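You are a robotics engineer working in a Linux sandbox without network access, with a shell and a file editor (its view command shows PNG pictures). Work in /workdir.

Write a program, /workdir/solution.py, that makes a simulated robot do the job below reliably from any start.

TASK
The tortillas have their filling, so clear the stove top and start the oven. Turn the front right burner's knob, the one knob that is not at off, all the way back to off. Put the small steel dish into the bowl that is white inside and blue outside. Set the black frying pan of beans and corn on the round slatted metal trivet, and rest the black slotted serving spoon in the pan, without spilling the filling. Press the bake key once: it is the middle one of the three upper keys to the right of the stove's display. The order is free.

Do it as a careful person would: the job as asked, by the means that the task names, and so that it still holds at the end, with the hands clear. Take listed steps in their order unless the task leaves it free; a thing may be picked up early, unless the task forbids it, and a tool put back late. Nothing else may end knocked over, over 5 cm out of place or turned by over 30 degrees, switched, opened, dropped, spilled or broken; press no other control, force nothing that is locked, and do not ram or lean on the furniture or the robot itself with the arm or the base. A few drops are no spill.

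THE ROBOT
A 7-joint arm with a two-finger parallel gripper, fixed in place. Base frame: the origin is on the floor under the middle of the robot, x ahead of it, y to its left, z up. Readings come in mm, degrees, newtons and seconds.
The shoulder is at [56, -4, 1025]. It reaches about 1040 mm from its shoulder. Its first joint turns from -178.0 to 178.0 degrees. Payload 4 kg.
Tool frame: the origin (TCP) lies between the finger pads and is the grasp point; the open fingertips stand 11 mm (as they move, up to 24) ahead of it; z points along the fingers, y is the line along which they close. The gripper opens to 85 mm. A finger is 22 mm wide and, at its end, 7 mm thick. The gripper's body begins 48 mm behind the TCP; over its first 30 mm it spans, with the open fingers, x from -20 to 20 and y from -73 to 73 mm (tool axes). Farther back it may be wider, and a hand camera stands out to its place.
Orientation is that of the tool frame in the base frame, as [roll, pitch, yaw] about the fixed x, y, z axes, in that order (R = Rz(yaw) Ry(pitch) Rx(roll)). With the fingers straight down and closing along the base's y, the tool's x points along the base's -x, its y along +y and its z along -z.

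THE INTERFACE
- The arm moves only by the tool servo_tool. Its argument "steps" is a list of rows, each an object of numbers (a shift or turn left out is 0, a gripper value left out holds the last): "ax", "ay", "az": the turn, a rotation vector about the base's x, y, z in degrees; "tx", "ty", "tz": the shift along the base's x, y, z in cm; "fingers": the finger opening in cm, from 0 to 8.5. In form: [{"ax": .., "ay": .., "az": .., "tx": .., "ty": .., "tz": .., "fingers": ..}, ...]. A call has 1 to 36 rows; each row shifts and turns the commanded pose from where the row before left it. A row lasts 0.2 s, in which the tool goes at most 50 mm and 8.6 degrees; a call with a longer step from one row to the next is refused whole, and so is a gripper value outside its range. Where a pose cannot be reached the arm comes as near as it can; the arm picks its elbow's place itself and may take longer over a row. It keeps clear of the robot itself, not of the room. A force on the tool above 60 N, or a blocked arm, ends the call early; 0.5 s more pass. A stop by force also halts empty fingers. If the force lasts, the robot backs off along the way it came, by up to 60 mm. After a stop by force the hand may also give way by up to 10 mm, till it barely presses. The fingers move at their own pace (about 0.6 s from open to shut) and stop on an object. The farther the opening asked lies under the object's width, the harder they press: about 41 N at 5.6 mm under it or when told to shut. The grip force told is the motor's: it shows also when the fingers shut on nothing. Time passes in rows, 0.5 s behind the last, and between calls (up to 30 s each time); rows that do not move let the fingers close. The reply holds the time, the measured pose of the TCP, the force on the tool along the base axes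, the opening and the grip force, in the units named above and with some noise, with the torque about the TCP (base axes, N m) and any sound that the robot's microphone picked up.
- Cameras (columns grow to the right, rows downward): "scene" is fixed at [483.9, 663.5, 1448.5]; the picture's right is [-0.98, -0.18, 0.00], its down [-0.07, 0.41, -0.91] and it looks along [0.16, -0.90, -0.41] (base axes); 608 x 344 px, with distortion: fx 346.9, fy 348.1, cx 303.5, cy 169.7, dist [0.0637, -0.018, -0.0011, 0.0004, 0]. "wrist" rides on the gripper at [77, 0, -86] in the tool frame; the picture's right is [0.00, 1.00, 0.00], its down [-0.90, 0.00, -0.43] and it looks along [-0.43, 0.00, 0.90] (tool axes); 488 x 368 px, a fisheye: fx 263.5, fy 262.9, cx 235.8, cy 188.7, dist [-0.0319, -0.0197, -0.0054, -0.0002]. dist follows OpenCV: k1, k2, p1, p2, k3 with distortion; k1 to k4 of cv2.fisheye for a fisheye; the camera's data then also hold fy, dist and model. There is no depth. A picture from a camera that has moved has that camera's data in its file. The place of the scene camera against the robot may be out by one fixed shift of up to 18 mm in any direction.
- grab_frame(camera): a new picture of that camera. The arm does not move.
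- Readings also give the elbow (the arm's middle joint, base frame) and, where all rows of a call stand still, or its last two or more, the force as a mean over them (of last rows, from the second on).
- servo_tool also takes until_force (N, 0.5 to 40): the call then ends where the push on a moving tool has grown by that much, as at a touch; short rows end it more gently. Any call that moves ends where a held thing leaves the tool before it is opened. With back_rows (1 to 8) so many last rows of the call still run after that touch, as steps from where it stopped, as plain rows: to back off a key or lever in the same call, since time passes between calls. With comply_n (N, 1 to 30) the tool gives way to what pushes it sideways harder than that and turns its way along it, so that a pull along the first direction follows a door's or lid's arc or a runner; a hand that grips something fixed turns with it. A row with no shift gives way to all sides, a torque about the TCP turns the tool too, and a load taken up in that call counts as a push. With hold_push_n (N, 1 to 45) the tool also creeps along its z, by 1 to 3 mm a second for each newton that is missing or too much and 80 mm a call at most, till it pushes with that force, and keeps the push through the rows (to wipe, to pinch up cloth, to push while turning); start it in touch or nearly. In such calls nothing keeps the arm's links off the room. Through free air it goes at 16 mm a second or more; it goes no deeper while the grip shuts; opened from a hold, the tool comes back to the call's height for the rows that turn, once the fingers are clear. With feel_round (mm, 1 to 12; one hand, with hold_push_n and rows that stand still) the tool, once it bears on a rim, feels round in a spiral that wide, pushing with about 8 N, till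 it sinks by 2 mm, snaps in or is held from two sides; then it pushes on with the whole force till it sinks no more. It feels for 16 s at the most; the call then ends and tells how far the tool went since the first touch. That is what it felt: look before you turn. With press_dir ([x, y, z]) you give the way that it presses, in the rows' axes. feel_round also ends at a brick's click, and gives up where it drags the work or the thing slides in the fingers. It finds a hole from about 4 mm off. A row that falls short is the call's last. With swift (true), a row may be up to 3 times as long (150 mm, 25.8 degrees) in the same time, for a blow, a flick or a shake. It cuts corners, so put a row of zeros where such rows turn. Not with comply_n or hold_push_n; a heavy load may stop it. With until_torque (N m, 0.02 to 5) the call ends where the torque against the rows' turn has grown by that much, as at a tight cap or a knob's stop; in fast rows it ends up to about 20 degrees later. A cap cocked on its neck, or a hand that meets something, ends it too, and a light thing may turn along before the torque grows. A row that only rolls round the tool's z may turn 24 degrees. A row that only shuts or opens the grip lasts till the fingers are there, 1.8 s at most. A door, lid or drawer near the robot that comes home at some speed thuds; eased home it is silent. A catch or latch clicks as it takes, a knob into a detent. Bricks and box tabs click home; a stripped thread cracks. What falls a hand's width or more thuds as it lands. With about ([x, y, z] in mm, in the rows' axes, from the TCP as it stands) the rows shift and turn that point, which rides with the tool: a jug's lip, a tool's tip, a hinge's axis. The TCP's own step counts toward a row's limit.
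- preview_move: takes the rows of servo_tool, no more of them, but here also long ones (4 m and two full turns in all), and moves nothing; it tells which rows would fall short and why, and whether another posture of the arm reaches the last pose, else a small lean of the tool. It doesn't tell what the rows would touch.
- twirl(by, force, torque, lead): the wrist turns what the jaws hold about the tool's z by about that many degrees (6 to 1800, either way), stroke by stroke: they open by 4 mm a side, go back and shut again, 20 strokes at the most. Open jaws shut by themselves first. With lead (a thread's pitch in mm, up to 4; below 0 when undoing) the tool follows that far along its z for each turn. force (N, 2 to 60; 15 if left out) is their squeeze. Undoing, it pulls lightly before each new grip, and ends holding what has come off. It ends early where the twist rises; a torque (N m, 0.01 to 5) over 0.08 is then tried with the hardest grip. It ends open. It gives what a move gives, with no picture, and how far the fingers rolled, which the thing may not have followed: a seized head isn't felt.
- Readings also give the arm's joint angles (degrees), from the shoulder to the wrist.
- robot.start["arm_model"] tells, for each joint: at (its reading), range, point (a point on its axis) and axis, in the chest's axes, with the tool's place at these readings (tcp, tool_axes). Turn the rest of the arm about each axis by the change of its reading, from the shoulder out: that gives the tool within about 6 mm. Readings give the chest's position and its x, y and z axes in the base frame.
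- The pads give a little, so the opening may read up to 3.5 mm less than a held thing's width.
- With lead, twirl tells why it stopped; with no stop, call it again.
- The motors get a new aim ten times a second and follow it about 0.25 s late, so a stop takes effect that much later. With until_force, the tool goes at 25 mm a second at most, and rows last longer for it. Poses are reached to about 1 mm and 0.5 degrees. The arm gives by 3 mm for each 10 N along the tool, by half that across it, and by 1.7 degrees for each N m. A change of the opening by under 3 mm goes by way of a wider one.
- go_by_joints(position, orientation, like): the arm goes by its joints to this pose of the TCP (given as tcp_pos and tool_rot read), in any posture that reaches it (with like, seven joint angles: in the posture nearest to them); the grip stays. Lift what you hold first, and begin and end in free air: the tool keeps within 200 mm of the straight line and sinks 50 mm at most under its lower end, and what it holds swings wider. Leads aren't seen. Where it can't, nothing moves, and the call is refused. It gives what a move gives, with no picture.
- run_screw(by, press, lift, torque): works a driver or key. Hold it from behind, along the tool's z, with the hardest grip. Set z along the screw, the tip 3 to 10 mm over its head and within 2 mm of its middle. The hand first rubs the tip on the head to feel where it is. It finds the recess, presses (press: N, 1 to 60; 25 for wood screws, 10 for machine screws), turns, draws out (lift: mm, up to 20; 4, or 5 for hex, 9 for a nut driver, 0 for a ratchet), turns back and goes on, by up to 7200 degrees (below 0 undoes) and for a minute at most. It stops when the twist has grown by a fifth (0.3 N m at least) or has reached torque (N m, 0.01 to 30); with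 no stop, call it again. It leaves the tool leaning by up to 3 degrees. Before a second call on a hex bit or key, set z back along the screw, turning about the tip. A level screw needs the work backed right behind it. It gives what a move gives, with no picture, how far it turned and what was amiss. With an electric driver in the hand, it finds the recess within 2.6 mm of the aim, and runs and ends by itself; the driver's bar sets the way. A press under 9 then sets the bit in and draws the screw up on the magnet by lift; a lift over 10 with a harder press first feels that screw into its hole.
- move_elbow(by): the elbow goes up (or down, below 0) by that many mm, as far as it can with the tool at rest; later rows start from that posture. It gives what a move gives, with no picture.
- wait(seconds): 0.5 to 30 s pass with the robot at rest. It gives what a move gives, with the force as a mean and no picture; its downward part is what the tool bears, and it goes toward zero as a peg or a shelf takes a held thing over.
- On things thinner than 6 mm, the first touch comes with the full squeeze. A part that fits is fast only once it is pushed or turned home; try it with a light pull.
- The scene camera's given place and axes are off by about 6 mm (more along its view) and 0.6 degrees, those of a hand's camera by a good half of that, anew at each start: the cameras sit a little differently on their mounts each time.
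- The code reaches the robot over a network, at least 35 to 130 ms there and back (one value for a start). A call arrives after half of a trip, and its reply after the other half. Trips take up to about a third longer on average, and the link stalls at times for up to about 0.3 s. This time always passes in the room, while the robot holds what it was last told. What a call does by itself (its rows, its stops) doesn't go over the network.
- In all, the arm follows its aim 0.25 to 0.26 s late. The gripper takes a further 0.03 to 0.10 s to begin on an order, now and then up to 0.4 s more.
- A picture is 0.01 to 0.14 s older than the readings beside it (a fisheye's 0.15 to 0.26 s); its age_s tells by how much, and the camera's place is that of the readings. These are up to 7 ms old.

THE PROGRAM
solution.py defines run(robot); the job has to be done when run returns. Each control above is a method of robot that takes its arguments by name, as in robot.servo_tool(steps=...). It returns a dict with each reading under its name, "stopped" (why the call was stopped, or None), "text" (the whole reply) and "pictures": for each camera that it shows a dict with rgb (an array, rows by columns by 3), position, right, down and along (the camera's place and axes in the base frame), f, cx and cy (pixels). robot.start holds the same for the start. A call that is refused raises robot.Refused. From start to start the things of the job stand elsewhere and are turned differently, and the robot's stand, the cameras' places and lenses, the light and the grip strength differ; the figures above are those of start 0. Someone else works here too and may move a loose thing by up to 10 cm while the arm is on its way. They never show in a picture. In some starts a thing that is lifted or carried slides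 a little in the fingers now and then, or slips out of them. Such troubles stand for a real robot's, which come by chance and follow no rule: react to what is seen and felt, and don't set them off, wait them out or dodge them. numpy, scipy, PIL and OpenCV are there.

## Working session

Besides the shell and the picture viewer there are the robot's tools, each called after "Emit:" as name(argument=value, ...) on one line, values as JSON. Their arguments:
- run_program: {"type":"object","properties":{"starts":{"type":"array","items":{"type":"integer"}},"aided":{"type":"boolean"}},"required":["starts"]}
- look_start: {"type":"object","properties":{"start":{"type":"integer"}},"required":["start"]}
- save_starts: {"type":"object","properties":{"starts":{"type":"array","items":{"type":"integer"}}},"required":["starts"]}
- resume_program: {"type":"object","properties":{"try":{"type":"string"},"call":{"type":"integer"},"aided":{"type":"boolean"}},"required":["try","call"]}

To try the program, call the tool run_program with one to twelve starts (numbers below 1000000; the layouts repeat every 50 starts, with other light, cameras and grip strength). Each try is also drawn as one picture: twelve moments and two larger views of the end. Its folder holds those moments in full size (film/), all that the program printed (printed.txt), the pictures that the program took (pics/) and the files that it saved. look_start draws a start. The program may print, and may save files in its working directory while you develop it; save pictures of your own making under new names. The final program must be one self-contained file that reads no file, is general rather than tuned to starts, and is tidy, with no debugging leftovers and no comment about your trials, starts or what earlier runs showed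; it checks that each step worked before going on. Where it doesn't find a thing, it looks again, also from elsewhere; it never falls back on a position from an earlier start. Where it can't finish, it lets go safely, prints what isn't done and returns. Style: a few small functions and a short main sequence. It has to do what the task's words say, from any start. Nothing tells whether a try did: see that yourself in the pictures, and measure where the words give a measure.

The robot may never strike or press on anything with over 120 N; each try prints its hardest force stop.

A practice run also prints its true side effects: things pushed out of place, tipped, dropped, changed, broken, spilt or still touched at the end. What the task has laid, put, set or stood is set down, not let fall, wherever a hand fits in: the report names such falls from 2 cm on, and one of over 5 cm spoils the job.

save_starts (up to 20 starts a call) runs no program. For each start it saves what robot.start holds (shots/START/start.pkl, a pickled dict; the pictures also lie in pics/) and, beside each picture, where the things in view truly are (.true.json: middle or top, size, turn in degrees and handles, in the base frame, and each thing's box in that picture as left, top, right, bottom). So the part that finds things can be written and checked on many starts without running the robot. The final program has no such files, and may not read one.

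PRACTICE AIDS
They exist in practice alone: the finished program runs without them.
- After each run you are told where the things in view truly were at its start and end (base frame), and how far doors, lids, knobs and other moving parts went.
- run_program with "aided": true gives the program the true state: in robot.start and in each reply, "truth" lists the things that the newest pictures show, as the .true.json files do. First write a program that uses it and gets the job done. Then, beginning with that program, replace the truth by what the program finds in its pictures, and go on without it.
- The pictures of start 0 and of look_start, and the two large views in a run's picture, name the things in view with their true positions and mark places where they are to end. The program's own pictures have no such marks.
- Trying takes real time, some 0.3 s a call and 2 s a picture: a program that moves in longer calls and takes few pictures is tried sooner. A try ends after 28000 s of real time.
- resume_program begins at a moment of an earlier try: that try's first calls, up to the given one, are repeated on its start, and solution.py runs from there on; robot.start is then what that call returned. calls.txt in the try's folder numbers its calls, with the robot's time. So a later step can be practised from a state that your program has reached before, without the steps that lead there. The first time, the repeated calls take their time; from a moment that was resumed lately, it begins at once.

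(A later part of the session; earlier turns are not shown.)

```bash
cd /workdir && sed -n 331,610p src/c_steps.py; cat src/d_dev.py
```

```text
# ---------------------------------------------------------------- the spoon

SPOON_GRIPS = SPOON[[0, 1, 2, 4, 5, 6], :3]         # places that stay clear of the pan's rim
SPOON_BALANCE_X = -10.0
SPOON_AT_REST = shift([35, 0, 22]) @ turn(Y, 4) @ shift([-SPOON_HEAD_X, 0, SPOON_AXIS_Z])     # head on the filling


def pick_spoon(arm, spoon):
    """Pinch the spoon as near its balance as there is room, and lift it. Returns its pose in the tool frame."""
    level = standing(spoon[:3, 3], azimuth_of(spoon[:3, 0]))
    if misses(arm, "spoon") % 2:                    # it may lie the other way up than it seems
        spoon = spoon @ turn(X, 180)
    grasps, costs = [], []
    for along, across, roll in itertools.product(range(-50, 51, 10), range(-40, 41, 8), (0, 180)):
        facing = standing([0, 0, 0], azimuth_of(spoon[:3, 0])) @ turn(X, across) @ pointing([0, 0, 0], 0, along, roll)
        for grip, back in itertools.product(SPOON_GRIPS, (14, 20)):
            grasps.append(shift(apply(spoon, grip)) @ facing @ shift(-back * Z))
            costs.append(0.3 * abs(along) + 1.5 * abs(across) + 10 * back + 0.6 * abs(grip[0] - SPOON_BALANCE_X))
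    number = pick(arm, "spoon", [approach(grasp, 50) for grasp in grasps], np.array(costs), 40)
    arm.held = riding(np.linalg.inv(grasps[number]) @ spoon, SPOON)
    return np.linalg.inv(grasps[number]) @ level


def spoon_is_in_pan(arm):
    """Whether its handle sticks out over the rim where it was laid."""
    pan = find(arm, "pan")
    if arm.spoon_in_pan is not None:
        spoon = pan @ arm.spoon_in_pan
        for slant, swing in ((0, 0), (30, 25), (30, -25)):
            face(arm, apply(spoon, SPOON[1, :3]), 280, slant, swing)
            if shows_spoon(arm.picture(), spoon):
                return True
    return False


def spoon_into_pan(arm):
    if spoon_is_in_pan(arm):
        return
    in_hand = pick_spoon(arm, find(arm, "spoon"))
    arm.spoon_in_pan = None
    arm.forget("pan spoon")
    pan, sides = arm.seen["pan"], np.arange(-30, 76, 15)
    rests = [pan @ turn(Z, side) @ SPOON_AT_REST @ np.linalg.inv(in_hand) for side in sides]
    number, posture = arm.plan([[shift(130 * Z) @ rest, rest] for rest in rests], 25, 0.5 * np.abs(sides - 45))
    over = shift(130 * Z) @ rests[number]
    arm.travel(over, posture)
    check_grip(arm)
    check_pan_unmoved(arm)
    put(arm, over, rests[number], arm.opening + 13, 18, 25)
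    arm.spoon_in_pan = turn(Z, sides[number]) @ SPOON_AT_REST
    if not spoon_is_in_pan(arm):
        raise Trouble("the spoon is not in the pan")


# ---------------------------------------------------------------- the pan

HOOK = np.array([257.0, 0.0, 87.0])          # where the handle is held
HOOKED, LOOSE = 37.0, 62.0                   # rolls of the hand at which it bears the handle and is free of it
GIVE = 5.5                                   # how far the wrist rolls back under the load
PAN_MIDDLE, PAN_WEIGHT = np.array([38.0, 0.0, 25.0]), 16.0


def hook(pan, roll, back=0.0, up=0.0):
    """The open hand lying level across the pan's handle, its fingers rolled up from level by that angle.

    The pan is too heavy for a pinch. Rolled to HOOKED, one finger bears the handle from below and
    the other holds its end down.
    """
    return shift(up * Z) @ pan @ shift(HOOK + (8 - back) * Y) @ turn(Y, -roll) @ pointing([0, 0, 0], 90, 90)


def carry_poses(pan, goal):
    """The pan's poses on its way, at the height from which it starts or at which it ends."""
    start, end = (shift((max(pan[2, 3], goal[2, 3]) - pose[2, 3]) * Z) @ pose for pose in (pan, goal))
    return [start] + between(start, end, np.linalg.norm(end[:3, 3] - start[:3, 3]) / 5.5 + 1e-3, 361)


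def carry_path(pan, goal):
    return ([hook(pan, LOOSE, 45, 90), hook(pan, LOOSE, 45), hook(pan, LOOSE)]
            + [hook(pose, HOOKED, up=35) for pose in carry_poses(pan, goal)]
            + [hook(goal, HOOKED), hook(goal, LOOSE), hook(goal, LOOSE, 42), hook(goal, LOOSE, 42, 90)])


def on_trivet(arm, handle):
    """The pan's pose on the trivet with its handle toward that azimuth, its rim clear of the bowl."""
    centre = arm.seen["trivet"][:3, 3] - 8 * heading(handle)
    if "bowl" in arm.seen:
        away = centre - arm.seen["bowl"][:3, 3]
        centre = centre + np.clip(PAN_R + BOWL_R + 6 - np.linalg.norm(away), 0, 30) * unit(away)
    return standing(centre + TRIVET_H * Z, handle)


def plan_carry(arm, pan, twists):
    """How far to turn the pan where it stands, its pose on the trivet and the posture to begin in."""
    options, paths, costs = [], [], []
    for twist, handle in itertools.product(twists, range(-170, -60, 5)):
        goal = on_trivet(arm, handle)
        overhang = max(0, FURNITURE[0, 0] - apply(goal, HANDLE[-1, :3])[0])
        options.append((twist, goal))
        paths.append(carry_path(pan @ turn(Z, twist), goal))
        costs.append(abs(twist) + 30 * (twist != 0) + 0.2 * overhang)
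    in_hand = np.linalg.inv(hook(np.eye(4), HOOKED))
    burdens = np.outer([0] * 3 + [1] * 8 + [0] * 3, np.append(apply(in_hand, PAN_MIDDLE), PAN_WEIGHT))
    arm.forget("pan", "pan handle", "pan spoon")
    try:
        number, posture = arm.plan(paths, 85, np.array(costs), riding(in_hand, HANDLE[-2:]), burdens)
    finally:
        note(arm, "pan", pan)
    return *options[number], posture


def twist_pan(arm, pan, twist):
    """Turn the pan where it stands, by its handle pinched from above."""
    options = list(itertools.product((0, 15, 30), (0, 180)))
    paths = []
    for tilt, roll in options:
        grasp = shift(HOOK) @ pointing([0, 0, 0], 0, tilt, roll) @ shift(-8 * Z)
        arc = [pan @ turn(Z, part) @ grasp for part in np.linspace(0, twist, 7)]
        paths.append([shift(90 * Z) @ arc[0]] + arc + [shift(90 * Z) @ arc[-1]])
    arm.grip(65)
    arm.forget("pan handle")
    try:
        number, posture = arm.plan(paths, 65, np.array([tilt for tilt, _ in options]))
    finally:
        note(arm, "pan", pan)
    path = paths[number]
    arm.travel(path[0], posture)
    check_pan_unmoved(arm)
    try:
        if not pinch(arm, path[1]):
            raise Trouble("the fingers missed the pan's handle")
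        arm.move(*path[2:-1], step=10)
    finally:
        arm.grip(65)
        arm.move(shift(90 * Z) @ arm.aim)


def weight_borne(arm):
    return -arm.load()[0][2]


def reach_round_handle(arm, pan, posture):
    arm.grip(85)
    arm.travel(hook(pan, LOOSE, 45, 90), posture)
    arm.way_out = [hook(pan, LOOSE, 45, 90)]
    if arm.move(hook(pan, LOOSE, 45), touch=5):
        raise Trouble("the hand met something on the way down")
    arm.way_out.insert(0, arm.aim)
    check_pan_unmoved(arm, GRIP_FROM_SIDE, 0)
    if arm.move(hook(pan, LOOSE), touch=5):
        raise Trouble("the fingers met the pan's handle on the way in")
    arm.way_out = []


def set_pan_down(arm, pan):
    """Lower the hooked pan to that pose, ease the hook and draw the hand out."""
    arm.move(hook(pan, HOOKED - GIVE), step=5)
    arm.move(hook(pan, HOOKED), angle=1)
    arm.move(hook(pan, LOOSE), angle=3)
    for _ in range(3):
        if weight_borne(arm) > 3:
            pan = shift(-6 * Z) @ pan
            arm.move(hook(pan, LOOSE), step=3)
    arm.move(hook(pan, LOOSE, 42), hook(pan, LOOSE, 42, 90), step=15)
    note(arm, "pan", pan)


def carry_pan(arm, pan, goal, posture):
    """Carry the pan to its goal, while the fixed camera watches the trivet. After trouble, bring it back."""
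    trivet = arm.seen["trivet"]
    watched = watch_trivet(arm.view("scene"), trivet)
    reach_round_handle(arm, pan, posture)
    rest, way_back = pan, []
    try:
        arm.move(hook(pan, HOOKED), angle=3)
        arm.move(hook(pan, HOOKED - GIVE, up=8), angle=1)
        for pose in carry_poses(pan, goal):
            arm.move(hook(pose, HOOKED - GIVE, up=38), step=12 if way_back else 6, angle=2)
            way_back.insert(0, arm.aim)
            if weight_borne(arm) < 0.6 * PAN_WEIGHT:
                raise Trouble("the pan does not hang in the hand")
            check_same_place("trivet", trivet if watched is None else watched,
                             watch_trivet(arm.view("scene"), trivet), 70 if watched is None else 25)
        rest, way_back = goal, []
    finally:
        arm.move(*way_back, step=12, angle=2)
        set_pan_down(arm, rest)


def pan_is_on_trivet(arm):
    pan = find(arm, "pan")
    return ("trivet" in arm.seen and pan[2, 3] == TRIVET_Z
            and np.linalg.norm(pan[:2, 3] - on_trivet(arm, azimuth_of(pan[:3, 0]))[:2, 3]) < 25)


def pan_onto_trivet(arm):
    if pan_is_on_trivet(arm):
        return
    find(arm, "trivet")
    twist, goal, posture = plan_carry(arm, arm.seen["pan"], (0, -20, -10, 10, 15, 20, 25, 30, 35, 40))
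    if twist:
        twist_pan(arm, arm.seen["pan"], twist)
        find(arm, "pan")
        find(arm, "trivet")
        _, goal, posture = plan_carry(arm, arm.seen["pan"], (0,))
    carry_pan(arm, arm.seen["pan"], goal, posture)
    if not pan_is_on_trivet(arm):
        raise Trouble("the pan is not on the trivet")


# ---------------------------------------------------------------- the key

def at_key(key, gap, swing, tilt, roll):
    """The shut fingers held askew, so that one corner of their tips stands before the key."""
    pose = pointing(key - gap * KEY_AXIS, swing, tilt, roll)
    return pose @ shift(-np.sign(KEY_AXIS @ pose[:3, :3]) * [10.5, 7, 24])


def find_key(arm, slant):
    arm.grip(50)
    for gap in (45, 70, 100):
        arm.move(at_key(KEY, gap, *slant))
        key = spot_key(arm.picture())
        if key is not None:
            return key[:3, 3]
    raise Trouble("the display is not to be seen")


def press_bake_key(arm):
    if arm.key_touched:
        raise Trouble("the key may have been pressed, and is not pressed again")
    options = list(itertools.product((18, -18, 26, -26), (60, 68), (0, 180)))
    paths = [[at_key(KEY, gap, *slant) for gap in (110, 12, -15)] for slant in options]
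    costs = np.array([abs(swing) + tilt + roll / 10 for swing, tilt, roll in options])
    number, posture = arm.plan(paths, 0, costs, touching=1)
    slant = options[number]
    arm.travel(paths[number][0], posture)
    arm.way_out = paths[number][:1]
    key = find_key(arm, slant)
    arm.grip(0)
    arm.move(at_key(key, 9, *slant))
    arm.key_touched = True
    heard = arm.press(KEY_AXIS, 6)
    arm.key_touched = "click" in heard
    arm.move(at_key(key, 25, *slant))
    withdraw(arm)
    if not arm.key_touched:
        raise Trouble("the key did not click")


# ---------------------------------------------------------------- the job

def attempt(arm, step, tries=8):
    """Do a step, beginning it anew after trouble. Returns whether it is done."""
    for _ in range(tries):
        try:
            withdraw(arm)
            step(arm)
            return True
        except Trouble as trouble:
            print(f"{step.__name__}: {trouble}")
    return False


def run(robot):
    arm = Arm(robot)
    placings = [dish_into_bowl, spoon_into_pan, pan_onto_trivet]
    left = steps = [turn_knob_off, *placings, press_bake_key]
    if all(attempt(arm, step) for step in (find_stove, calibrate_camera, survey_kitchen)):
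        left = [step for step in steps if not attempt(arm, step)]
        # Once more: what failed is tried again, and what was placed is checked.
        left = [step for step in steps if step in left + placings and not attempt(arm, step, 3)]
    attempt(arm, withdraw)
    print("Not done: " + ", ".join(step.__name__ for step in left) if left else "All done.")


# ---- development only: logging and picture store
import pickle as _pk, sys as _sys
np.set_printoptions(suppress=True, precision=1, linewidth=200)
_LOG=open('log.txt','w'); _PICS=[]; _TRUTH={}; _NEW={}; _R=[]
def wrap(a): return (a+180)%360-180
def _log(*a): print(*a,file=_LOG,flush=True)
def _where():
    f=_sys._getframe(2); n=[]
    while f and f.f_code.co_name not in('run','_run0','attempt'):
        if not f.f_code.co_name.startswith(('_','<')): n.append(f'{f.f_code.co_name}:{f.f_lineno}')
        f=f.f_back
    return '<'.join(n[:7])
def _P(r):
    p=shift(r['tcp_pos']); p[:3,:3]=Rotation.from_euler('xyz',r['tool_rot'],degrees=True).as_matrix(); return p
def _c(t): return np.array(t.get('centre',t.get('top')),float)
class _Rob:
    def __init__(s,r): s._r=r; s.start=r.start; s.Refused=r.Refused; s.n=0; s.arm=None; s._t(r.start); _R.append(s)
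    def _t(s,r):
        if r.get('pictures'): _NEW.clear()
        for t in r.get('truth') or []:
            o=_TRUTH.get(t['name'])
            if o and s.arm and np.linalg.norm(_c(o)-_c(t))>6 and s.arm.taken_from is None and not any(k in _where() for k in('carry_pan','twist_pan')):
                B=np.linalg.inv(s.arm.to_base); _log('## MOVED',t['name'],apply(B,_c(o)),apply(B,_c(t)),o.get('yaw'),t.get('yaw'),t.get('tilt'),'call',s.n)
            _TRUTH[t['name']]=_NEW[t['name']]=t
    def __getattr__(s,name):
        def call(**k):
            s.n+=1
            try: r=getattr(s._r,name)(**k)
            except s.Refused as e: _log(s.n,name,'REFUSED',e,{a:np.round(b).tolist() for a,b in k.items() if a!='steps'},_where()); raise
            s._t(r); A=s.arm; B=A.to_base
            if name=='grab_frame':
                _PICS.append(dict(n=s.n,where=_where(),cam=k['camera'],data=r['pictures'][k['camera']],to_base=B.copy(),tcp=A.pose,w=A.opening,truth=dict(_NEW) if r.get('truth') else None,known=dict(_TRUTH),err=A.camera_error.copy(),held=A.held,things={a:b[::3] for a,b in A.things.items()},seen=dict(A.seen)))
                _log(s.n,'PIC',len(_PICS)-1,k['camera'],np.array(r['tcp_pos'])-A.reading['tcp_pos'] if 'tcp_pos' in r else '',_where())
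            elif 'tcp_pos' in r:
                known={'stopped','text','clock','tcp_pos','tool_rot','force','moment','gripper_width','grasp_force','joint angles','elbow',"joints allow a turn about the tool's z of",'chest position','chest axes','truth','pictures','mean force','stops so far'}
                _log(s.n,name[:5],'t%.0f'%r['clock'],apply(np.linalg.inv(B),r['tcp_pos']),'e',*[v.round(0).astype(int) for v in difference(A.aim,np.linalg.inv(B)@_P(r))] if name=='wait' else '','F',np.array(r['force'])@B[:3,:3],'M',np.round(np.array(r['moment'])@B[:3,:3],2).tolist(),'w',r['gripper_width'],r['grasp_force'],'q',np.round(r['joint angles']).astype(int),(r['stopped'] or '')[:70],{a:b for a,b in r.items() if a not in known and not a.startswith('stopped in')} or '',_where())
            return r
        return call
def _tinit(s,*a): Exception.__init__(s,*a); _log('## TROUBLE',*a,'call',_R[0].n,_where())
Trouble.__init__=_tinit
_init0=Arm.__init__
def _init(s,robot): robot.arm=s; _init0(s,robot)
Arm.__init__=_init
_NAMES=dict(spot_dish='small steel dish',spot_bowl='leftover bowl',spot_trivet='trivet',watch_trivet='trivet',spot_spoon='black slotted spoon',spot_pan='frying pan',spot_shifted='frying pan',spot_key='bake key',spot_stove='front right burner knob',measure_stove='front right burner knob')
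def _err(fn,place):
    t=_TRUTH.get(_NAMES.get(fn))
    if not t: return ''
    B=_R[0].arm.to_base; c=apply(np.linalg.inv(B),_c(t)); a0=azimuth_of(B[:3,0]); az=place[3]
    if 'stove' in fn: az=round(azimuth_of(-np.array(t['axis']))/45)*45-a0
    if fn=='spot_spoon': az=azimuth_of(c-apply(np.linalg.inv(B),t['handles'][0])); c=c+117*heading(az)
    if t['name']=='frying pan': a=t['yaw']-a0; c=apply(standing(c,a),[-98,0,-53]); az=a-5.5
    return 'err %.1f %.1f %.1f'%(*(place[:2]-c[:2]),wrap(place[3]-az))
_pic0=pose_if_clear
def pose_if_clear(place,score,least):
    fn=_sys._getframe(1).f_code.co_name
    _log('#S',fn,'pic',len(_PICS)-1,'%.2f'%score,'ok' if score>least else 'NO',*['%.1f'%v for v in place],_err(fn,place)); return _pic0(place,score,least)
def _wrap(fn):
    f0=globals()[fn]
    def _f(*a):
        r=f0(*a); _log('#S',fn,'pic',len(_PICS)-1,r,*([_TRUTH.get('front right burner knob',{}).get('now')] if 'knob' in fn else [])); return r
    globals()[fn]=_f
for _n in('spot_knob','shows_dish','shows_spoon','measure_fingers'): _wrap(_n)
_run0=run
def run(robot):
    try: _run0(_Rob(robot))
    finally: _pk.dump(_PICS,open('pics.pkl','wb'))
```

Emit:
run_program(starts=[3030,3032,3034,3035,3037,3039,3019,3023,4001,4012,4021,4026])

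```text
start 3030: the program ran to its end; ended at 534 s after 264 calls; force stops 0; side effects: none; picture: runs/054_start3030/film.png
truly, at the start (base frame, mm): front right burner knob middle [321.0, 145.0, 838.0], turned to 90.0 degrees (shut 0.0, open 180.0); small steel dish middle [699.0, 400.0, 924.0], turned -11.0 degrees; leftover bowl top [350.0, -701.0, 923.0], turned -148.0 degrees; frying pan middle [501.0, 100.0, 999.0], turned -90.0 degrees; trivet middle [341.0, -145.0, 924.0], turned -38.0 degrees; black slotted spoon middle [580.0, -265.0, 930.0], turned -90.0 degrees; bake key middle [910.0, 335.0, 1144.0], slid to -0.0 (shut 0.0, open 2.0)
truly, at the end (base frame, mm): front right burner knob middle [321.0, 145.0, 838.0], turned to 0.0 degrees (shut 0.0, open 180.0); small steel dish middle [350.0, -707.0, 935.0], turned -40.0 degrees; leftover bowl top [350.0, -701.0, 923.0], turned -148.0 degrees; frying pan middle [351.0, -233.0, 986.0], turned -84.0 degrees; black slotted spoon middle [283.0, -75.0, 980.0], turned -46.0 degrees; bake key middle [910.0, 335.0, 1144.0], slid to -0.0 (shut 0.0, open 2.0)
truly, parts that move: front right burner knob turns from 0 (shut) to 180 (open) degrees: 90 at the start, 0 to 90 on the way, 0 at the end; bake key slides from 0 (shut) to 2 (open) mm: -0 at the start, -0 to 1.5 on the way, -0 at the end; back right burner knob turns from 0 (shut) to 180 (open) degrees: 0 at the start, 0 to 0 on the way, 0 at the end; top drawer slides from 0 (shut) to 475 (open) mm: 0 at the start, 0 to 0 on the way, 0 at the end; browning dial turns from 0 (shut) to 240 (open) degrees: 100 at the start, 100 to 100 on the way, 100 at the end; toaster lever slides from 0 (shut) to 58 (open) mm: -0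 at the start, -0 to -0 on the way, -0 at the end; narrow cupboard drawer slides from 0 (shut) to 475 (open) mm: 0 at the start, 0 to 0 on the way, 0 at the end; blender power key slides from 0 (shut) to 2 (open) mm: -0 at the start, -0 to -0 on the way, -0 at the end
All done.

start 3032: the program ran to its end; ended at 1271 s after 641 calls; force stops 0; side effects: none; picture: runs/054_start3032/film.png
truly, at the start (base frame, mm): front right burner knob middle [266.0, 259.0, 838.0], turned to 90.0 degrees (shut 0.0, open 180.0); small steel dish middle [378.0, 745.0, 924.0], turned 130.0 degrees; leftover bowl top [921.0, -211.0, 923.0], turned -80.0 degrees; frying pan middle [425.0, 355.0, 999.0], turned -45.0 degrees; trivet middle [491.0, 28.0, 924.0], turned 167.0 degrees; black slotted spoon middle [739.0, 152.0, 930.0], turned -45.0 degrees
truly, at the end (base frame, mm): front right burner knob middle [266.0, 259.0, 838.0], turned to 0.1 degrees (shut 0.0, open 180.0); small steel dish middle [923.0, -216.0, 935.0], turned 93.0 degrees; leftover bowl top [921.0, -211.0, 923.0], turned -80.0 degrees; frying pan middle [439.0, 387.0, 999.0], turned -25.0 degrees; trivet middle [491.0, 28.0, 924.0], turned 167.0 degrees; black slotted spoon middle [268.0, 409.0, 993.0], turned 14.0 degrees; bake key middle [548.0, 810.0, 1144.0], slid to -0.0 (shut 0.0, open 2.0); open bag of shredded cheese middle [776.0, 264.0, 1010.0], turned -47.0 degrees; right grate middle [432.0, 507.0, 927.0], turned -45.0 degrees; back right burner cap middle [515.0, 590.0, 930.0], turned -45.0 degrees; slotted wooden block middle [827.0, 495.0, 1008.0], turned -45.0 degrees; toaster lever middle [926.0, 314.0, 1012.0], slid to -0.0 (shut 0.0, open 58.0); toaster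 middle [940.0, 338.0, 994.0], turned -45.0 degrees; back right burner knob middle [210.0, 315.0, 838.0], turned to 0.0 degrees (shut 0.0, open 180.0)
truly, parts that move: front right burner knob turns from 0 (shut) to 180 (open) degrees: 90 at the start, 0 to 90 on the way, 0.1 at the end; bake key slides from 0 (shut) to 2 (open) mm: -0 at the start, -0 to 1.5 on the way, -0 at the end; back right burner knob turns from 0 (shut) to 180 (open) degrees: 0 at the start, 0 to 0 on the way, 0 at the end; top drawer slides from 0 (shut) to 475 (open) mm: 0 at the start, 0 to 0 on the way, 0 at the end; browning dial turns from 0 (shut) to 240 (open) degrees: 100 at the start, 100 to 100 on the way, 100 at the end; toaster lever slides from 0 (shut) to 58 (open) mm: -0 at the start, -0 to -0 on the way, -0 at the end; blender power key slides from 0 (shut) to 2 (open) mm: -0 at the start, -0 to -0 on the way, -0 at the end; blender pulse key slides from 0 (shut) to 2 (open) mm: -0 at the start, -0 to -0 on the way, -0 at the end
pan_onto_trivet: the trivet has been moved
pan_onto_trivet: the trivet has been moved
pan_onto_trivet: the trivet has been moved
pan_onto_trivet: the trivet has been moved
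pan_onto_trivet: the trivet has been moved
pan_onto_trivet: the trivet has been moved
pan_onto_trivet: the trivet has been moved
pan_onto_trivet: the trivet has been moved
pan_onto_trivet: the trivet has been moved
pan_onto_trivet: the trivet has been moved
pan_onto_trivet: the trivet has been moved
Not done: pan_onto_trivet

start 3034: the program ran to its end; ended at 483 s after 234 calls; force stops 0; side effects: none; picture: runs/054_start3034/film.png
truly, at the start (base frame, mm): front right burner knob middle [321.0, -155.0, 838.0], turned to 90.0 degrees (shut 0.0, open 180.0); small steel dish middle [765.0, 96.0, 924.0], turned -70.0 degrees; leftover bowl top [482.0, -867.0, 923.0], turned 104.0 degrees; frying pan middle [501.0, -200.0, 999.0], turned -90.0 degrees; trivet middle [382.0, -640.0, 924.0], turned -108.0 degrees; black slotted spoon middle [580.0, -565.0, 930.0], turned -90.0 degrees; right grate middle [614.0, -97.0, 927.0], turned -90.0 degrees
truly, at the end (base frame, mm): front right burner knob middle [321.0, -155.0, 838.0], turned to -0.0 degrees (shut 0.0, open 180.0); small steel dish middle [485.0, -867.0, 935.0], turned -161.0 degrees; leftover bowl top [482.0, -867.0, 923.0], turned 104.0 degrees; frying pan middle [328.0, -711.0, 986.0], turned -129.0 degrees; black slotted spoon middle [391.0, -550.0, 980.0], turned -90.0 degrees; open bag of shredded cheese middle [686.0, -512.0, 1010.0], turned -92.0 degrees; cereal bowl middle [482.0, -867.0, 949.0], turned 104.0 degrees
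truly, parts that move: front right burner knob turns from 0 (shut) to 180 (open) degrees: 90 at the start, 0 to 90 on the way, -0 at the end; back right burner knob turns from 0 (shut) to 180 (open) degrees: 0 at the start, 0 to 0 on the way, 0 at the end; bake key slides from 0 (shut) to 2 (open) mm: -0 at the start, -0 to 1.5 on the way, -0 at the end; top drawer slides from 0 (shut) to 475 (open) mm: 0 at the start, 0 to 0 on the way, 0 at the end; browning dial turns from 0 (shut) to 240 (open) degrees: 100 at the start, 100 to 100 on the way, 100 at the end; toaster lever slides from 0 (shut) to 58 (open) mm: -0 at the start, -0 to -0 on the way, -0 at the end; blender power key slides from 0 (shut) to 2 (open) mm: -0 at the start, -0 to -0 on the way, -0 at the end; blender pulse key slides from 0 (shut) to 2 (open) mm: -0 at the start, -0 to -0 on the way, -0 at the end
All done.

start 3035: the program ran to its end; ended at 477 s after 251 calls; force stops 0; side effects: none; picture: runs/054_start3035/film.png
truly, at the start (base frame, mm): front right burner knob middle [266.0, 259.0, 838.0], turned to 90.0 degrees (shut 0.0, open 180.0); small steel dish middle [400.0, 745.0, 924.0], turned -64.0 degrees; frying pan middle [425.0, 355.0, 999.0], turned -45.0 degrees; trivet middle [670.0, -108.0, 924.0], turned -30.0 degrees; black slotted spoon middle [739.0, 152.0, 930.0], turned -45.0 degrees; bake key middle [548.0, 810.0, 1144.0], slid to -0.0 (shut 0.0, open 2.0)
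truly, at the end (base frame, mm): front right burner knob middle [266.0, 259.0, 838.0], turned to 0.0 degrees (shut 0.0, open 180.0); small steel dish middle [932.0, -211.0, 935.0], turned -171.0 degrees; leftover bowl top [928.0, -213.0, 923.0], turned 4.0 degrees; frying pan middle [706.0, -186.0, 986.0], turned -64.0 degrees; black slotted spoon middle [588.0, -64.0, 980.0], turned -25.0 degrees; bake key middle [548.0, 810.0, 1144.0], slid to -0.0 (shut 0.0, open 2.0); cereal bowl middle [928.0, -213.0, 949.0], turned 4.0 degrees; open bag of shredded cheese middle [776.0, 264.0, 1010.0], turned -47.0 degrees; top drawer middle [628.0, 76.0, 778.0], slid to 0.0 (shut 0.0, open 475.0)
truly, parts that move: front right burner knob turns from 0 (shut) to 180 (open) degrees: 90 at the start, -0 to 90 on the way, 0 at the end; bake key slides from 0 (shut) to 2 (open) mm: -0 at the start, -0 to 1.5 on the way, -0 at the end; back right burner knob turns from 0 (shut) to 180 (open) degrees: 0 at the start, 0 to 0 on the way, 0 at the end; top drawer slides from 0 (shut) to 475 (open) mm: 0 at the start, 0 to 0 on the way, 0 at the end; browning dial turns from 0 (shut) to 240 (open) degrees: 100 at the start, 100 to 100 on the way, 100 at the end; blender power key slides from 0 (shut) to 2 (open) mm: -0 at the start, -0 to -0 on the way, -0 at the end; toaster lever slides from 0 (shut) to 58 (open) mm: -0 at the start, -0 to -0 on the way, -0 at the end; blender pulse key slides from 0 (shut) to 2 (open) mm: -0 at the start, -0 to -0 on the way, -0 at the end
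All done.

start 3037: the program ran to its end; ended at 461 s after 243 calls; force stops 0; side effects: none; picture: runs/054_start3037/film.png
truly, at the start (base frame, mm): front right burner knob middle [271.0, -205.0, 838.0], turned to 90.0 degrees (shut 0.0, open 180.0); small steel dish middle [704.0, 53.0, 924.0], turned 92.0 degrees; frying pan middle [451.0, -250.0, 999.0], turned -90.0 degrees; trivet middle [284.0, -419.0, 924.0], turned -163.0 degrees; black slotted spoon middle [530.0, -615.0, 930.0], turned -90.0 degrees; bake key middle [860.0, -15.0, 1144.0], slid to -0.0 (shut 0.0, open 2.0); right grate middle [564.0, -147.0, 927.0], turned -90.0 degrees; back right burner cap middle [682.0, -147.0, 930.0], turned -90.0 degrees; front tortilla middle [439.0, 248.0, 951.0]; baking sheet middle [532.0, 256.0, 959.0], turned -90.0 degrees; back tortilla middle [634.0, 242.0, 952.0]; down arrow key middle [854.0, 7.0, 1114.0], slid to -0.0 (shut 0.0, open 2.0); off key middle [854.0, -19.0, 1115.0], slid to -0.0 (shut 0.0, open 2.0); key lock key middle [854.0, -43.0, 1116.0], slid to -0.0 (shut 0.0, open 2.0); up arrow key middle [860.0, 11.0, 1143.0], slid to -0.0 (shut 0.0, open 2.0); broil key middle [861.0, -40.0, 1145.0], slid to -0.0 (shut 0.0, open 2.0)
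truly, at the end (base frame, mm): front right burner knob middle [271.0, -205.0, 838.0], turned to 0.0 degrees (shut 0.0, open 180.0); small steel dish middle [310.0, -790.0, 935.0], turned -23.0 degrees; leftover bowl top [310.0, -788.0, 923.0], turned -168.0 degrees; frying pan middle [255.0, -502.0, 986.0], turned -109.0 degrees; black slotted spoon middle [258.0, -334.0, 980.0], turned -69.0 degrees; bake key middle [860.0, -15.0, 1144.0], slid to -0.0 (shut 0.0, open 2.0); front right burner cap middle [445.0, -147.0, 930.0], turned -90.0 degrees
truly, parts that move: front right burner knob turns from 0 (shut) to 180 (open) degrees: 90 at the start, 0 to 90 on the way, 0 at the end; bake key slides from 0 (shut) to 2 (open) mm: -0 at the start, -0 to 1.5 on the way, -0 at the end; down arrow key slides from 0 (shut) to 2 (open) mm: -0 at the start, -0 to -0 on the way, -0 at the end; off key slides from 0 (shut) to 2 (open) mm: -0 at the start, -0 to -0 on the way, -0 at the end; key lock key slides from 0 (shut) to 2 (open) mm: -0 at the start, -0 to -0 on the way, -0 at the end; up arrow key slides from 0 (shut) to 2 (open) mm: -0 at the start, -0 to -0 on the way, -0 at the end; broil key slides from 0 (shut) to 2 (open) mm: -0 at the start, -0 to -0 on the way, -0 at the end; keep warm key slides from 0 (shut) to 2 (open) mm: -0 at the start, -0 to -0 on the way, -0 at the end
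All done.

start 3039: the program ran to its end; ended at 452 s after 236 calls; force stops 0; side effects: none; picture: runs/054_start3039/film.png
truly, at the start (base frame, mm): front right burner knob middle [337.0, 188.0, 838.0], turned to 90.0 degrees (shut 0.0, open 180.0); small steel dish middle [455.0, 676.0, 924.0], turned 53.0 degrees; frying pan middle [496.0, 284.0, 999.0], turned -45.0 degrees; trivet middle [604.0, -83.0, 924.0], turned 65.0 degrees; black slotted spoon middle [810.0, 81.0, 930.0], turned -45.0 degrees; bake key middle [619.0, 739.0, 1144.0], slid to -0.0 (shut 0.0, open 2.0); back right burner knob middle [281.0, 244.0, 838.0], turned to 0.0 degrees (shut 0.0, open 180.0)
truly, at the end (base frame, mm): front right burner knob middle [337.0, 188.0, 838.0], turned to -0.0 degrees (shut 0.0, open 180.0); small steel dish middle [944.0, -193.0, 935.0], turned 13.0 degrees; leftover bowl top [948.0, -189.0, 923.0], turned 39.0 degrees; frying pan middle [650.0, -161.0, 986.0], turned -59.0 degrees; black slotted spoon middle [523.0, -48.0, 980.0], turned -20.0 degrees; bake key middle [619.0, 739.0, 1144.0], slid to -0.0 (shut 0.0, open 2.0)
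truly, parts that move: front right burner knob turns from 0 (shut) to 180 (open) degrees: 90 at the start, 0 to 90 on the way, -0 at the end; bake key slides from 0 (shut) to 2 (open) mm: -0 at the start, -0 to 1.5 on the way, -0 at the end; back right burner knob turns from 0 (shut) to 180 (open) degrees: 0 at the start, 0 to 0 on the way, 0 at the end; top drawer slides from 0 (shut) to 475 (open) mm: 0 at the start, 0 to 0 on the way, 0 at the end; browning dial turns from 0 (shut) to 240 (open) degrees: 100 at the start, 100 to 100 on the way, 100 at the end; toaster lever slides from 0 (shut) to 58 (open) mm: -0 at the start, -0 to -0 on the way, -0 at the end; blender power key slides from 0 (shut) to 2 (open) mm: -0 at the start, -0 to -0 on the way, -0 at the end; blender pulse key slides from 0 (shut) to 2 (open) mm: -0 at the start, -0 to -0 on the way, -0 at the end
All done.

start 3019: the program ran to its end; ended at 458 s after 238 calls; force stops 0; side effects: none; picture: runs/054_start3019/film.png
truly, at the start (base frame, mm): front right burner knob middle [321.0, -155.0, 838.0], turned to 90.0 degrees (shut 0.0, open 180.0); small steel dish middle [831.0, 105.0, 924.0], turned -109.0 degrees; leftover bowl top [418.0, -821.0, 923.0], turned 51.0 degrees; frying pan middle [501.0, -200.0, 999.0], turned -90.0 degrees; trivet middle [372.0, -515.0, 924.0], turned -78.0 degrees; black slotted spoon middle [580.0, -565.0, 930.0], turned -90.0 degrees; front tortilla middle [489.0, 298.0, 951.0]; baking sheet middle [582.0, 306.0, 959.0], turned -90.0 degrees
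truly, at the end (base frame, mm): front right burner knob middle [321.0, -155.0, 838.0], turned to -0.0 degrees (shut 0.0, open 180.0); small steel dish middle [422.0, -821.0, 935.0], turned 128.0 degrees; leftover bowl top [418.0, -821.0, 923.0], turned 50.0 degrees; frying pan middle [337.0, -595.0, 986.0], turned -114.0 degrees; black slotted spoon middle [355.0, -426.0, 980.0], turned -74.0 degrees; open bag of shredded cheese middle [686.0, -512.0, 1010.0], turned -92.0 degrees
truly, parts that move: front right burner knob turns from 0 (shut) to 180 (open) degrees: 90 at the start, -0 to 90 on the way, -0 at the end; bake key slides from 0 (shut) to 2 (open) mm: -0 at the start, -0 to 1.5 on the way, -0 at the end; back right burner knob turns from 0 (shut) to 180 (open) degrees: 0 at the start, 0 to 0 on the way, 0 at the end; top drawer slides from 0 (shut) to 475 (open) mm: 0 at the start, 0 to 0 on the way, 0 at the end; browning dial turns from 0 (shut) to 240 (open) degrees: 100 at the start, 100 to 100 on the way, 100 at the end; toaster lever slides from 0 (shut) to 58 (open) mm: -0 at the start, -0 to -0 on the way, -0 at the end; blender power key slides from 0 (shut) to 2 (open) mm: -0 at the start, -0 to -0 on the way, -0 at the end; blender pulse key slides from 0 (shut) to 2 (open) mm: -0 at the start, -0 to -0 on the way, -0 at the end
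All done.

start 3023: the program ran to its end; ended at 536 s after 277 calls; force stops 0; side effects: none; picture: runs/054_start3023/film.png
truly, at the start (base frame, mm): front right burner knob middle [400.0, -54.0, 838.0], turned to 90.0 degrees (shut 0.0, open 180.0); small steel dish middle [928.0, -225.0, 924.0], turned -2.0 degrees; frying pan middle [496.0, -213.0, 999.0], turned -135.0 degrees; trivet middle [144.0, -359.0, 924.0], turned 84.0 degrees; black slotted spoon middle [294.0, -527.0, 930.0], turned -135.0 degrees; bake key middle [952.0, -336.0, 1144.0], slid to -0.0 (shut 0.0, open 2.0); back right burner knob middle [456.0, 2.0, 838.0], turned to 0.0 degrees (shut 0.0, open 180.0); right grate middle [649.0, -220.0, 927.0], turned -135.0 degrees; purple knitted towel middle [389.0, 1.0, 695.0]
truly, at the end (base frame, mm): front right burner knob middle [400.0, -54.0, 838.0], turned to -0.0 degrees (shut 0.0, open 180.0); small steel dish middle [36.0, -741.0, 935.0], turned -104.0 degrees; leftover bowl top [37.0, -740.0, 923.0], turned -1.0 degrees; frying pan middle [100.0, -438.0, 986.0], turned -119.0 degrees; black slotted spoon middle [129.0, -273.0, 980.0], turned -80.0 degrees; bake key middle [952.0, -336.0, 1144.0], slid to -0.0 (shut 0.0, open 2.0); open bag of shredded cheese middle [406.0, -564.0, 1010.0], turned -137.0 degrees
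truly, parts that move: front right burner knob turns from 0 (shut) to 180 (open) degrees: 90 at the start, 0 to 90 on the way, -0 at the end; bake key slides from 0 (shut) to 2 (open) mm: -0 at the start, -0 to 1.5 on the way, -0 at the end; back right burner knob turns from 0 (shut) to 180 (open) degrees: 0 at the start, 0 to 0 on the way, 0 at the end; top drawer slides from 0 (shut) to 475 (open) mm: 0 at the start, 0 to 0 on the way, 0 at the end; browning dial turns from 0 (shut) to 240 (open) degrees: 100 at the start, 100 to 100 on the way, 100 at the end; blender power key slides from 0 (shut) to 2 (open) mm: -0 at the start, -0 to -0 on the way, -0 at the end; blender pulse key slides from 0 (shut) to 2 (open) mm: -0 at the start, -0 to -0 on the way, -0 at the end; back left burner knob turns from 0 (shut) to 180 (open) degrees: 0 at the start, 0 to 0 on the way, 0 at the end
All done.

start 4001: the program ran to its end; ended at 466 s after 234 calls; force stops 0; side effects: none; picture: runs/054_start4001/film.png
truly, at the start (base frame, mm): front right burner knob middle [371.0, -105.0, 838.0], turned to 90.0 degrees (shut 0.0, open 180.0); small steel dish middle [803.0, 151.0, 924.0], turned -57.0 degrees; leftover bowl top [424.0, -828.0, 923.0], turned 13.0 degrees; frying pan middle [551.0, -150.0, 999.0], turned -90.0 degrees; trivet middle [389.0, -553.0, 924.0], turned 113.0 degrees; black slotted spoon middle [598.0, -653.0, 930.0], turned -89.0 degrees; back right burner knob middle [371.0, -26.0, 838.0], turned to 0.0 degrees (shut 0.0, open 180.0)
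truly, at the end (base frame, mm): front right burner knob middle [371.0, -105.0, 838.0], turned to -0.0 degrees (shut 0.0, open 180.0); small steel dish middle [427.0, -832.0, 935.0], turned -173.0 degrees; leftover bowl top [424.0, -827.0, 923.0], turned 12.0 degrees; frying pan middle [353.0, -631.0, 986.0], turned -114.0 degrees; black slotted spoon middle [372.0, -466.0, 980.0], turned -74.0 degrees; cereal bowl middle [424.0, -827.0, 949.0], turned 12.0 degrees; open bag of shredded cheese middle [736.0, -462.0, 1010.0], turned -92.0 degrees; top drawer middle [497.0, -490.0, 778.0], slid to 0.0 (shut 0.0, open 475.0)
truly, parts that move: front right burner knob turns from 0 (shut) to 180 (open) degrees: 90 at the start, -0 to 90 on the way, -0 at the end; back right burner knob turns from 0 (shut) to 180 (open) degrees: 0 at the start, 0 to 0 on the way, 0 at the end; bake key slides from 0 (shut) to 2 (open) mm: -0 at the start, -0 to 1.5 on the way, -0 at the end; top drawer slides from 0 (shut) to 475 (open) mm: 0 at the start, 0 to 0 on the way, 0 at the end; browning dial turns from 0 (shut) to 240 (open) degrees: 100 at the start, 100 to 100 on the way, 100 at the end; toaster lever slides from 0 (shut) to 58 (open) mm: -0 at the start, -0 to -0 on the way, -0 at the end; blender power key slides from 0 (shut) to 2 (open) mm: -0 at the start, -0 to -0 on the way, -0 at the end; blender pulse key slides from 0 (shut) to 2 (open) mm: -0 at the start, -0 to -0 on the way, -0 at the end
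All done.

start 4012: the program ran to its end; ended at 468 s after 241 calls; force stops 0; side effects: none; picture: runs/054_start4012/film.png
truly, at the start (base frame, mm): front right burner knob middle [321.0, -155.0, 838.0], turned to 90.0 degrees (shut 0.0, open 180.0); small steel dish middle [727.0, 110.0, 924.0], turned -87.0 degrees; leftover bowl top [410.0, -791.0, 923.0], turned 116.0 degrees; frying pan middle [501.0, -200.0, 999.0], turned -90.0 degrees; trivet middle [363.0, -434.0, 924.0], turned -52.0 degrees; black slotted spoon middle [580.0, -565.0, 930.0], turned -90.0 degrees; bake key middle [910.0, 35.0, 1144.0], slid to -0.0 (shut 0.0, open 2.0); right grate middle [614.0, -97.0, 927.0], turned -90.0 degrees
truly, at the end (base frame, mm): front right burner knob middle [321.0, -155.0, 838.0], turned to 0.0 degrees (shut 0.0, open 180.0); small steel dish middle [412.0, -793.0, 935.0], turned -111.0 degrees; leftover bowl top [410.0, -791.0, 923.0], turned 116.0 degrees; frying pan middle [333.0, -518.0, 986.0], turned -109.0 degrees; black slotted spoon middle [334.0, -349.0, 980.0], turned -69.0 degrees; bake key middle [910.0, 35.0, 1144.0], slid to -0.0 (shut 0.0, open 2.0); open bag of shredded cheese middle [686.0, -512.0, 1010.0], turned -92.0 degrees
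truly, parts that move: front right burner knob turns from 0 (shut) to 180 (open) degrees: 90 at the start, -0 to 90 on the way, 0 at the end; bake key slides from 0 (shut) to 2 (open) mm: -0 at the start, -0 to 1.5 on the way, -0 at the end; back right burner knob turns from 0 (shut) to 180 (open) degrees: 0 at the start, 0 to 0 on the way, 0 at the end; top drawer slides from 0 (shut) to 475 (open) mm: 0 at the start, 0 to 0 on the way, 0 at the end; browning dial turns from 0 (shut) to 240 (open) degrees: 100 at the start, 100 to 100 on the way, 100 at the end; toaster lever slides from 0 (shut) to 58 (open) mm: -0 at the start, -0 to -0 on the way, -0 at the end; blender power key slides from 0 (shut) to 2 (open) mm: -0 at the start, -0 to -0 on the way, -0 at the end; blender pulse key slides from 0 (shut) to 2 (open) mm: -0 at the start, -0 to -0 on the way, -0 at the end
All done.

start 4021: the program ran to its end; ended at 448 s after 232 calls; force stops 0; side effects: none; picture: runs/054_start4021/film.png
truly, at the start (base frame, mm): front right burner knob middle [336.0, 188.0, 838.0], turned to 90.0 degrees (shut 0.0, open 180.0); small steel dish middle [490.0, 698.0, 924.0], turned -93.0 degrees; frying pan middle [495.0, 284.0, 999.0], turned -45.0 degrees; trivet middle [631.0, -73.0, 924.0], turned 78.0 degrees; black slotted spoon middle [810.0, 82.0, 930.0], turned -45.0 degrees; bake key middle [618.0, 740.0, 1144.0], slid to -0.0 (shut 0.0, open 2.0)
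truly, at the end (base frame, mm): front right burner knob middle [336.0, 188.0, 838.0], turned to -0.0 degrees (shut 0.0, open 180.0); small steel dish middle [952.0, -364.0, 935.0], turned 142.0 degrees; leftover bowl top [948.0, -364.0, 923.0], turned -24.0 degrees; frying pan middle [669.0, -153.0, 986.0], turned -65.0 degrees; black slotted spoon middle [553.0, -31.0, 980.0], turned -25.0 degrees; bake key middle [618.0, 740.0, 1144.0], slid to -0.0 (shut 0.0, open 2.0); open bag of shredded cheese middle [847.0, 194.0, 1010.0], turned -47.0 degrees
truly, parts that move: front right burner knob turns from 0 (shut) to 180 (open) degrees: 90 at the start, 0 to 90 on the way, -0 at the end; bake key slides from 0 (shut) to 2 (open) mm: -0 at the start, -0 to 1.5 on the way, -0 at the end; back right burner knob turns from 0 (shut) to 180 (open) degrees: 0 at the start, 0 to 0 on the way, 0 at the end; top drawer slides from 0 (shut) to 475 (open) mm: 0 at the start, 0 to 0 on the way, 0 at the end; browning dial turns from 0 (shut) to 240 (open) degrees: 100 at the start, 100 to 100 on the way, 100 at the end; toaster lever slides from 0 (shut) to 58 (open) mm: -0 at the start, -0 to -0 on the way, -0 at the end; blender power key slides from 0 (shut) to 2 (open) mm: -0 at the start, -0 to -0 on the way, -0 at the end; blender pulse key slides from 0 (shut) to 2 (open) mm: -0 at the start, -0 to -0 on the way, -0 at the end
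All done.

start 4026: the program ran to its end; ended at 491 s after 251 calls; force stops 0; side effects: none; picture: runs/054_start4026/film.png
truly, at the start (base frame, mm): front right burner knob middle [371.0, -155.0, 838.0], turned to 90.0 degrees (shut 0.0, open 180.0); small steel dish middle [781.0, 104.0, 924.0], turned -89.0 degrees; frying pan middle [551.0, -200.0, 999.0], turned -90.0 degrees; trivet middle [461.0, -448.0, 924.0], turned 83.0 degrees; black slotted spoon middle [630.0, -565.0, 930.0], turned -90.0 degrees; bake key middle [960.0, 35.0, 1144.0], slid to -0.0 (shut 0.0, open 2.0)
truly, at the end (base frame, mm): front right burner knob middle [371.0, -155.0, 838.0], turned to 0.0 degrees (shut 0.0, open 180.0); small steel dish middle [418.0, -703.0, 936.0], turned -120.0 degrees; leftover bowl top [419.0, -695.0, 923.0], turned -173.0 degrees; frying pan middle [410.0, -521.0, 986.0], turned -124.0 degrees; black slotted spoon middle [457.0, -352.0, 980.0], turned -85.0 degrees; bake key middle [960.0, 35.0, 1144.0], slid to -0.0 (shut 0.0, open 2.0); open bag of shredded cheese middle [736.0, -512.0, 1010.0], turned -92.0 degrees; cereal bowl middle [419.0, -695.0, 949.0], turned -173.0 degrees
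truly, parts that move: front right burner knob turns from 0 (shut) to 180 (open) degrees: 90 at the start, 0 to 90 on the way, 0 at the end; bake key slides from 0 (shut) to 2 (open) mm: -0 at the start, -0 to 1.5 on the way, -0 at the end; back right burner knob turns from 0 (shut) to 180 (open) degrees: 0 at the start, 0 to 0 on the way, 0 at the end; top drawer slides from 0 (shut) to 475 (open) mm: 0 at the start, 0 to 0 on the way, 0 at the end; browning dial turns from 0 (shut) to 240 (open) degrees: 100 at the start, 100 to 100 on the way, 100 at the end; toaster lever slides from 0 (shut) to 58 (open) mm: -0 at the start, -0 to -0 on the way, -0 at the end; blender power key slides from 0 (shut) to 2 (open) mm: -0 at the start, -0 to -0 on the way, -0 at the end; blender pulse key slides from 0 (shut) to 2 (open) mm: -0 at the start, -0 to -0 on the way, -0 at the end
spoon_into_pan: a move was stopped: stopped in row 8: the held thing left the tool; the commanded pose is now the measured one
All done.
```

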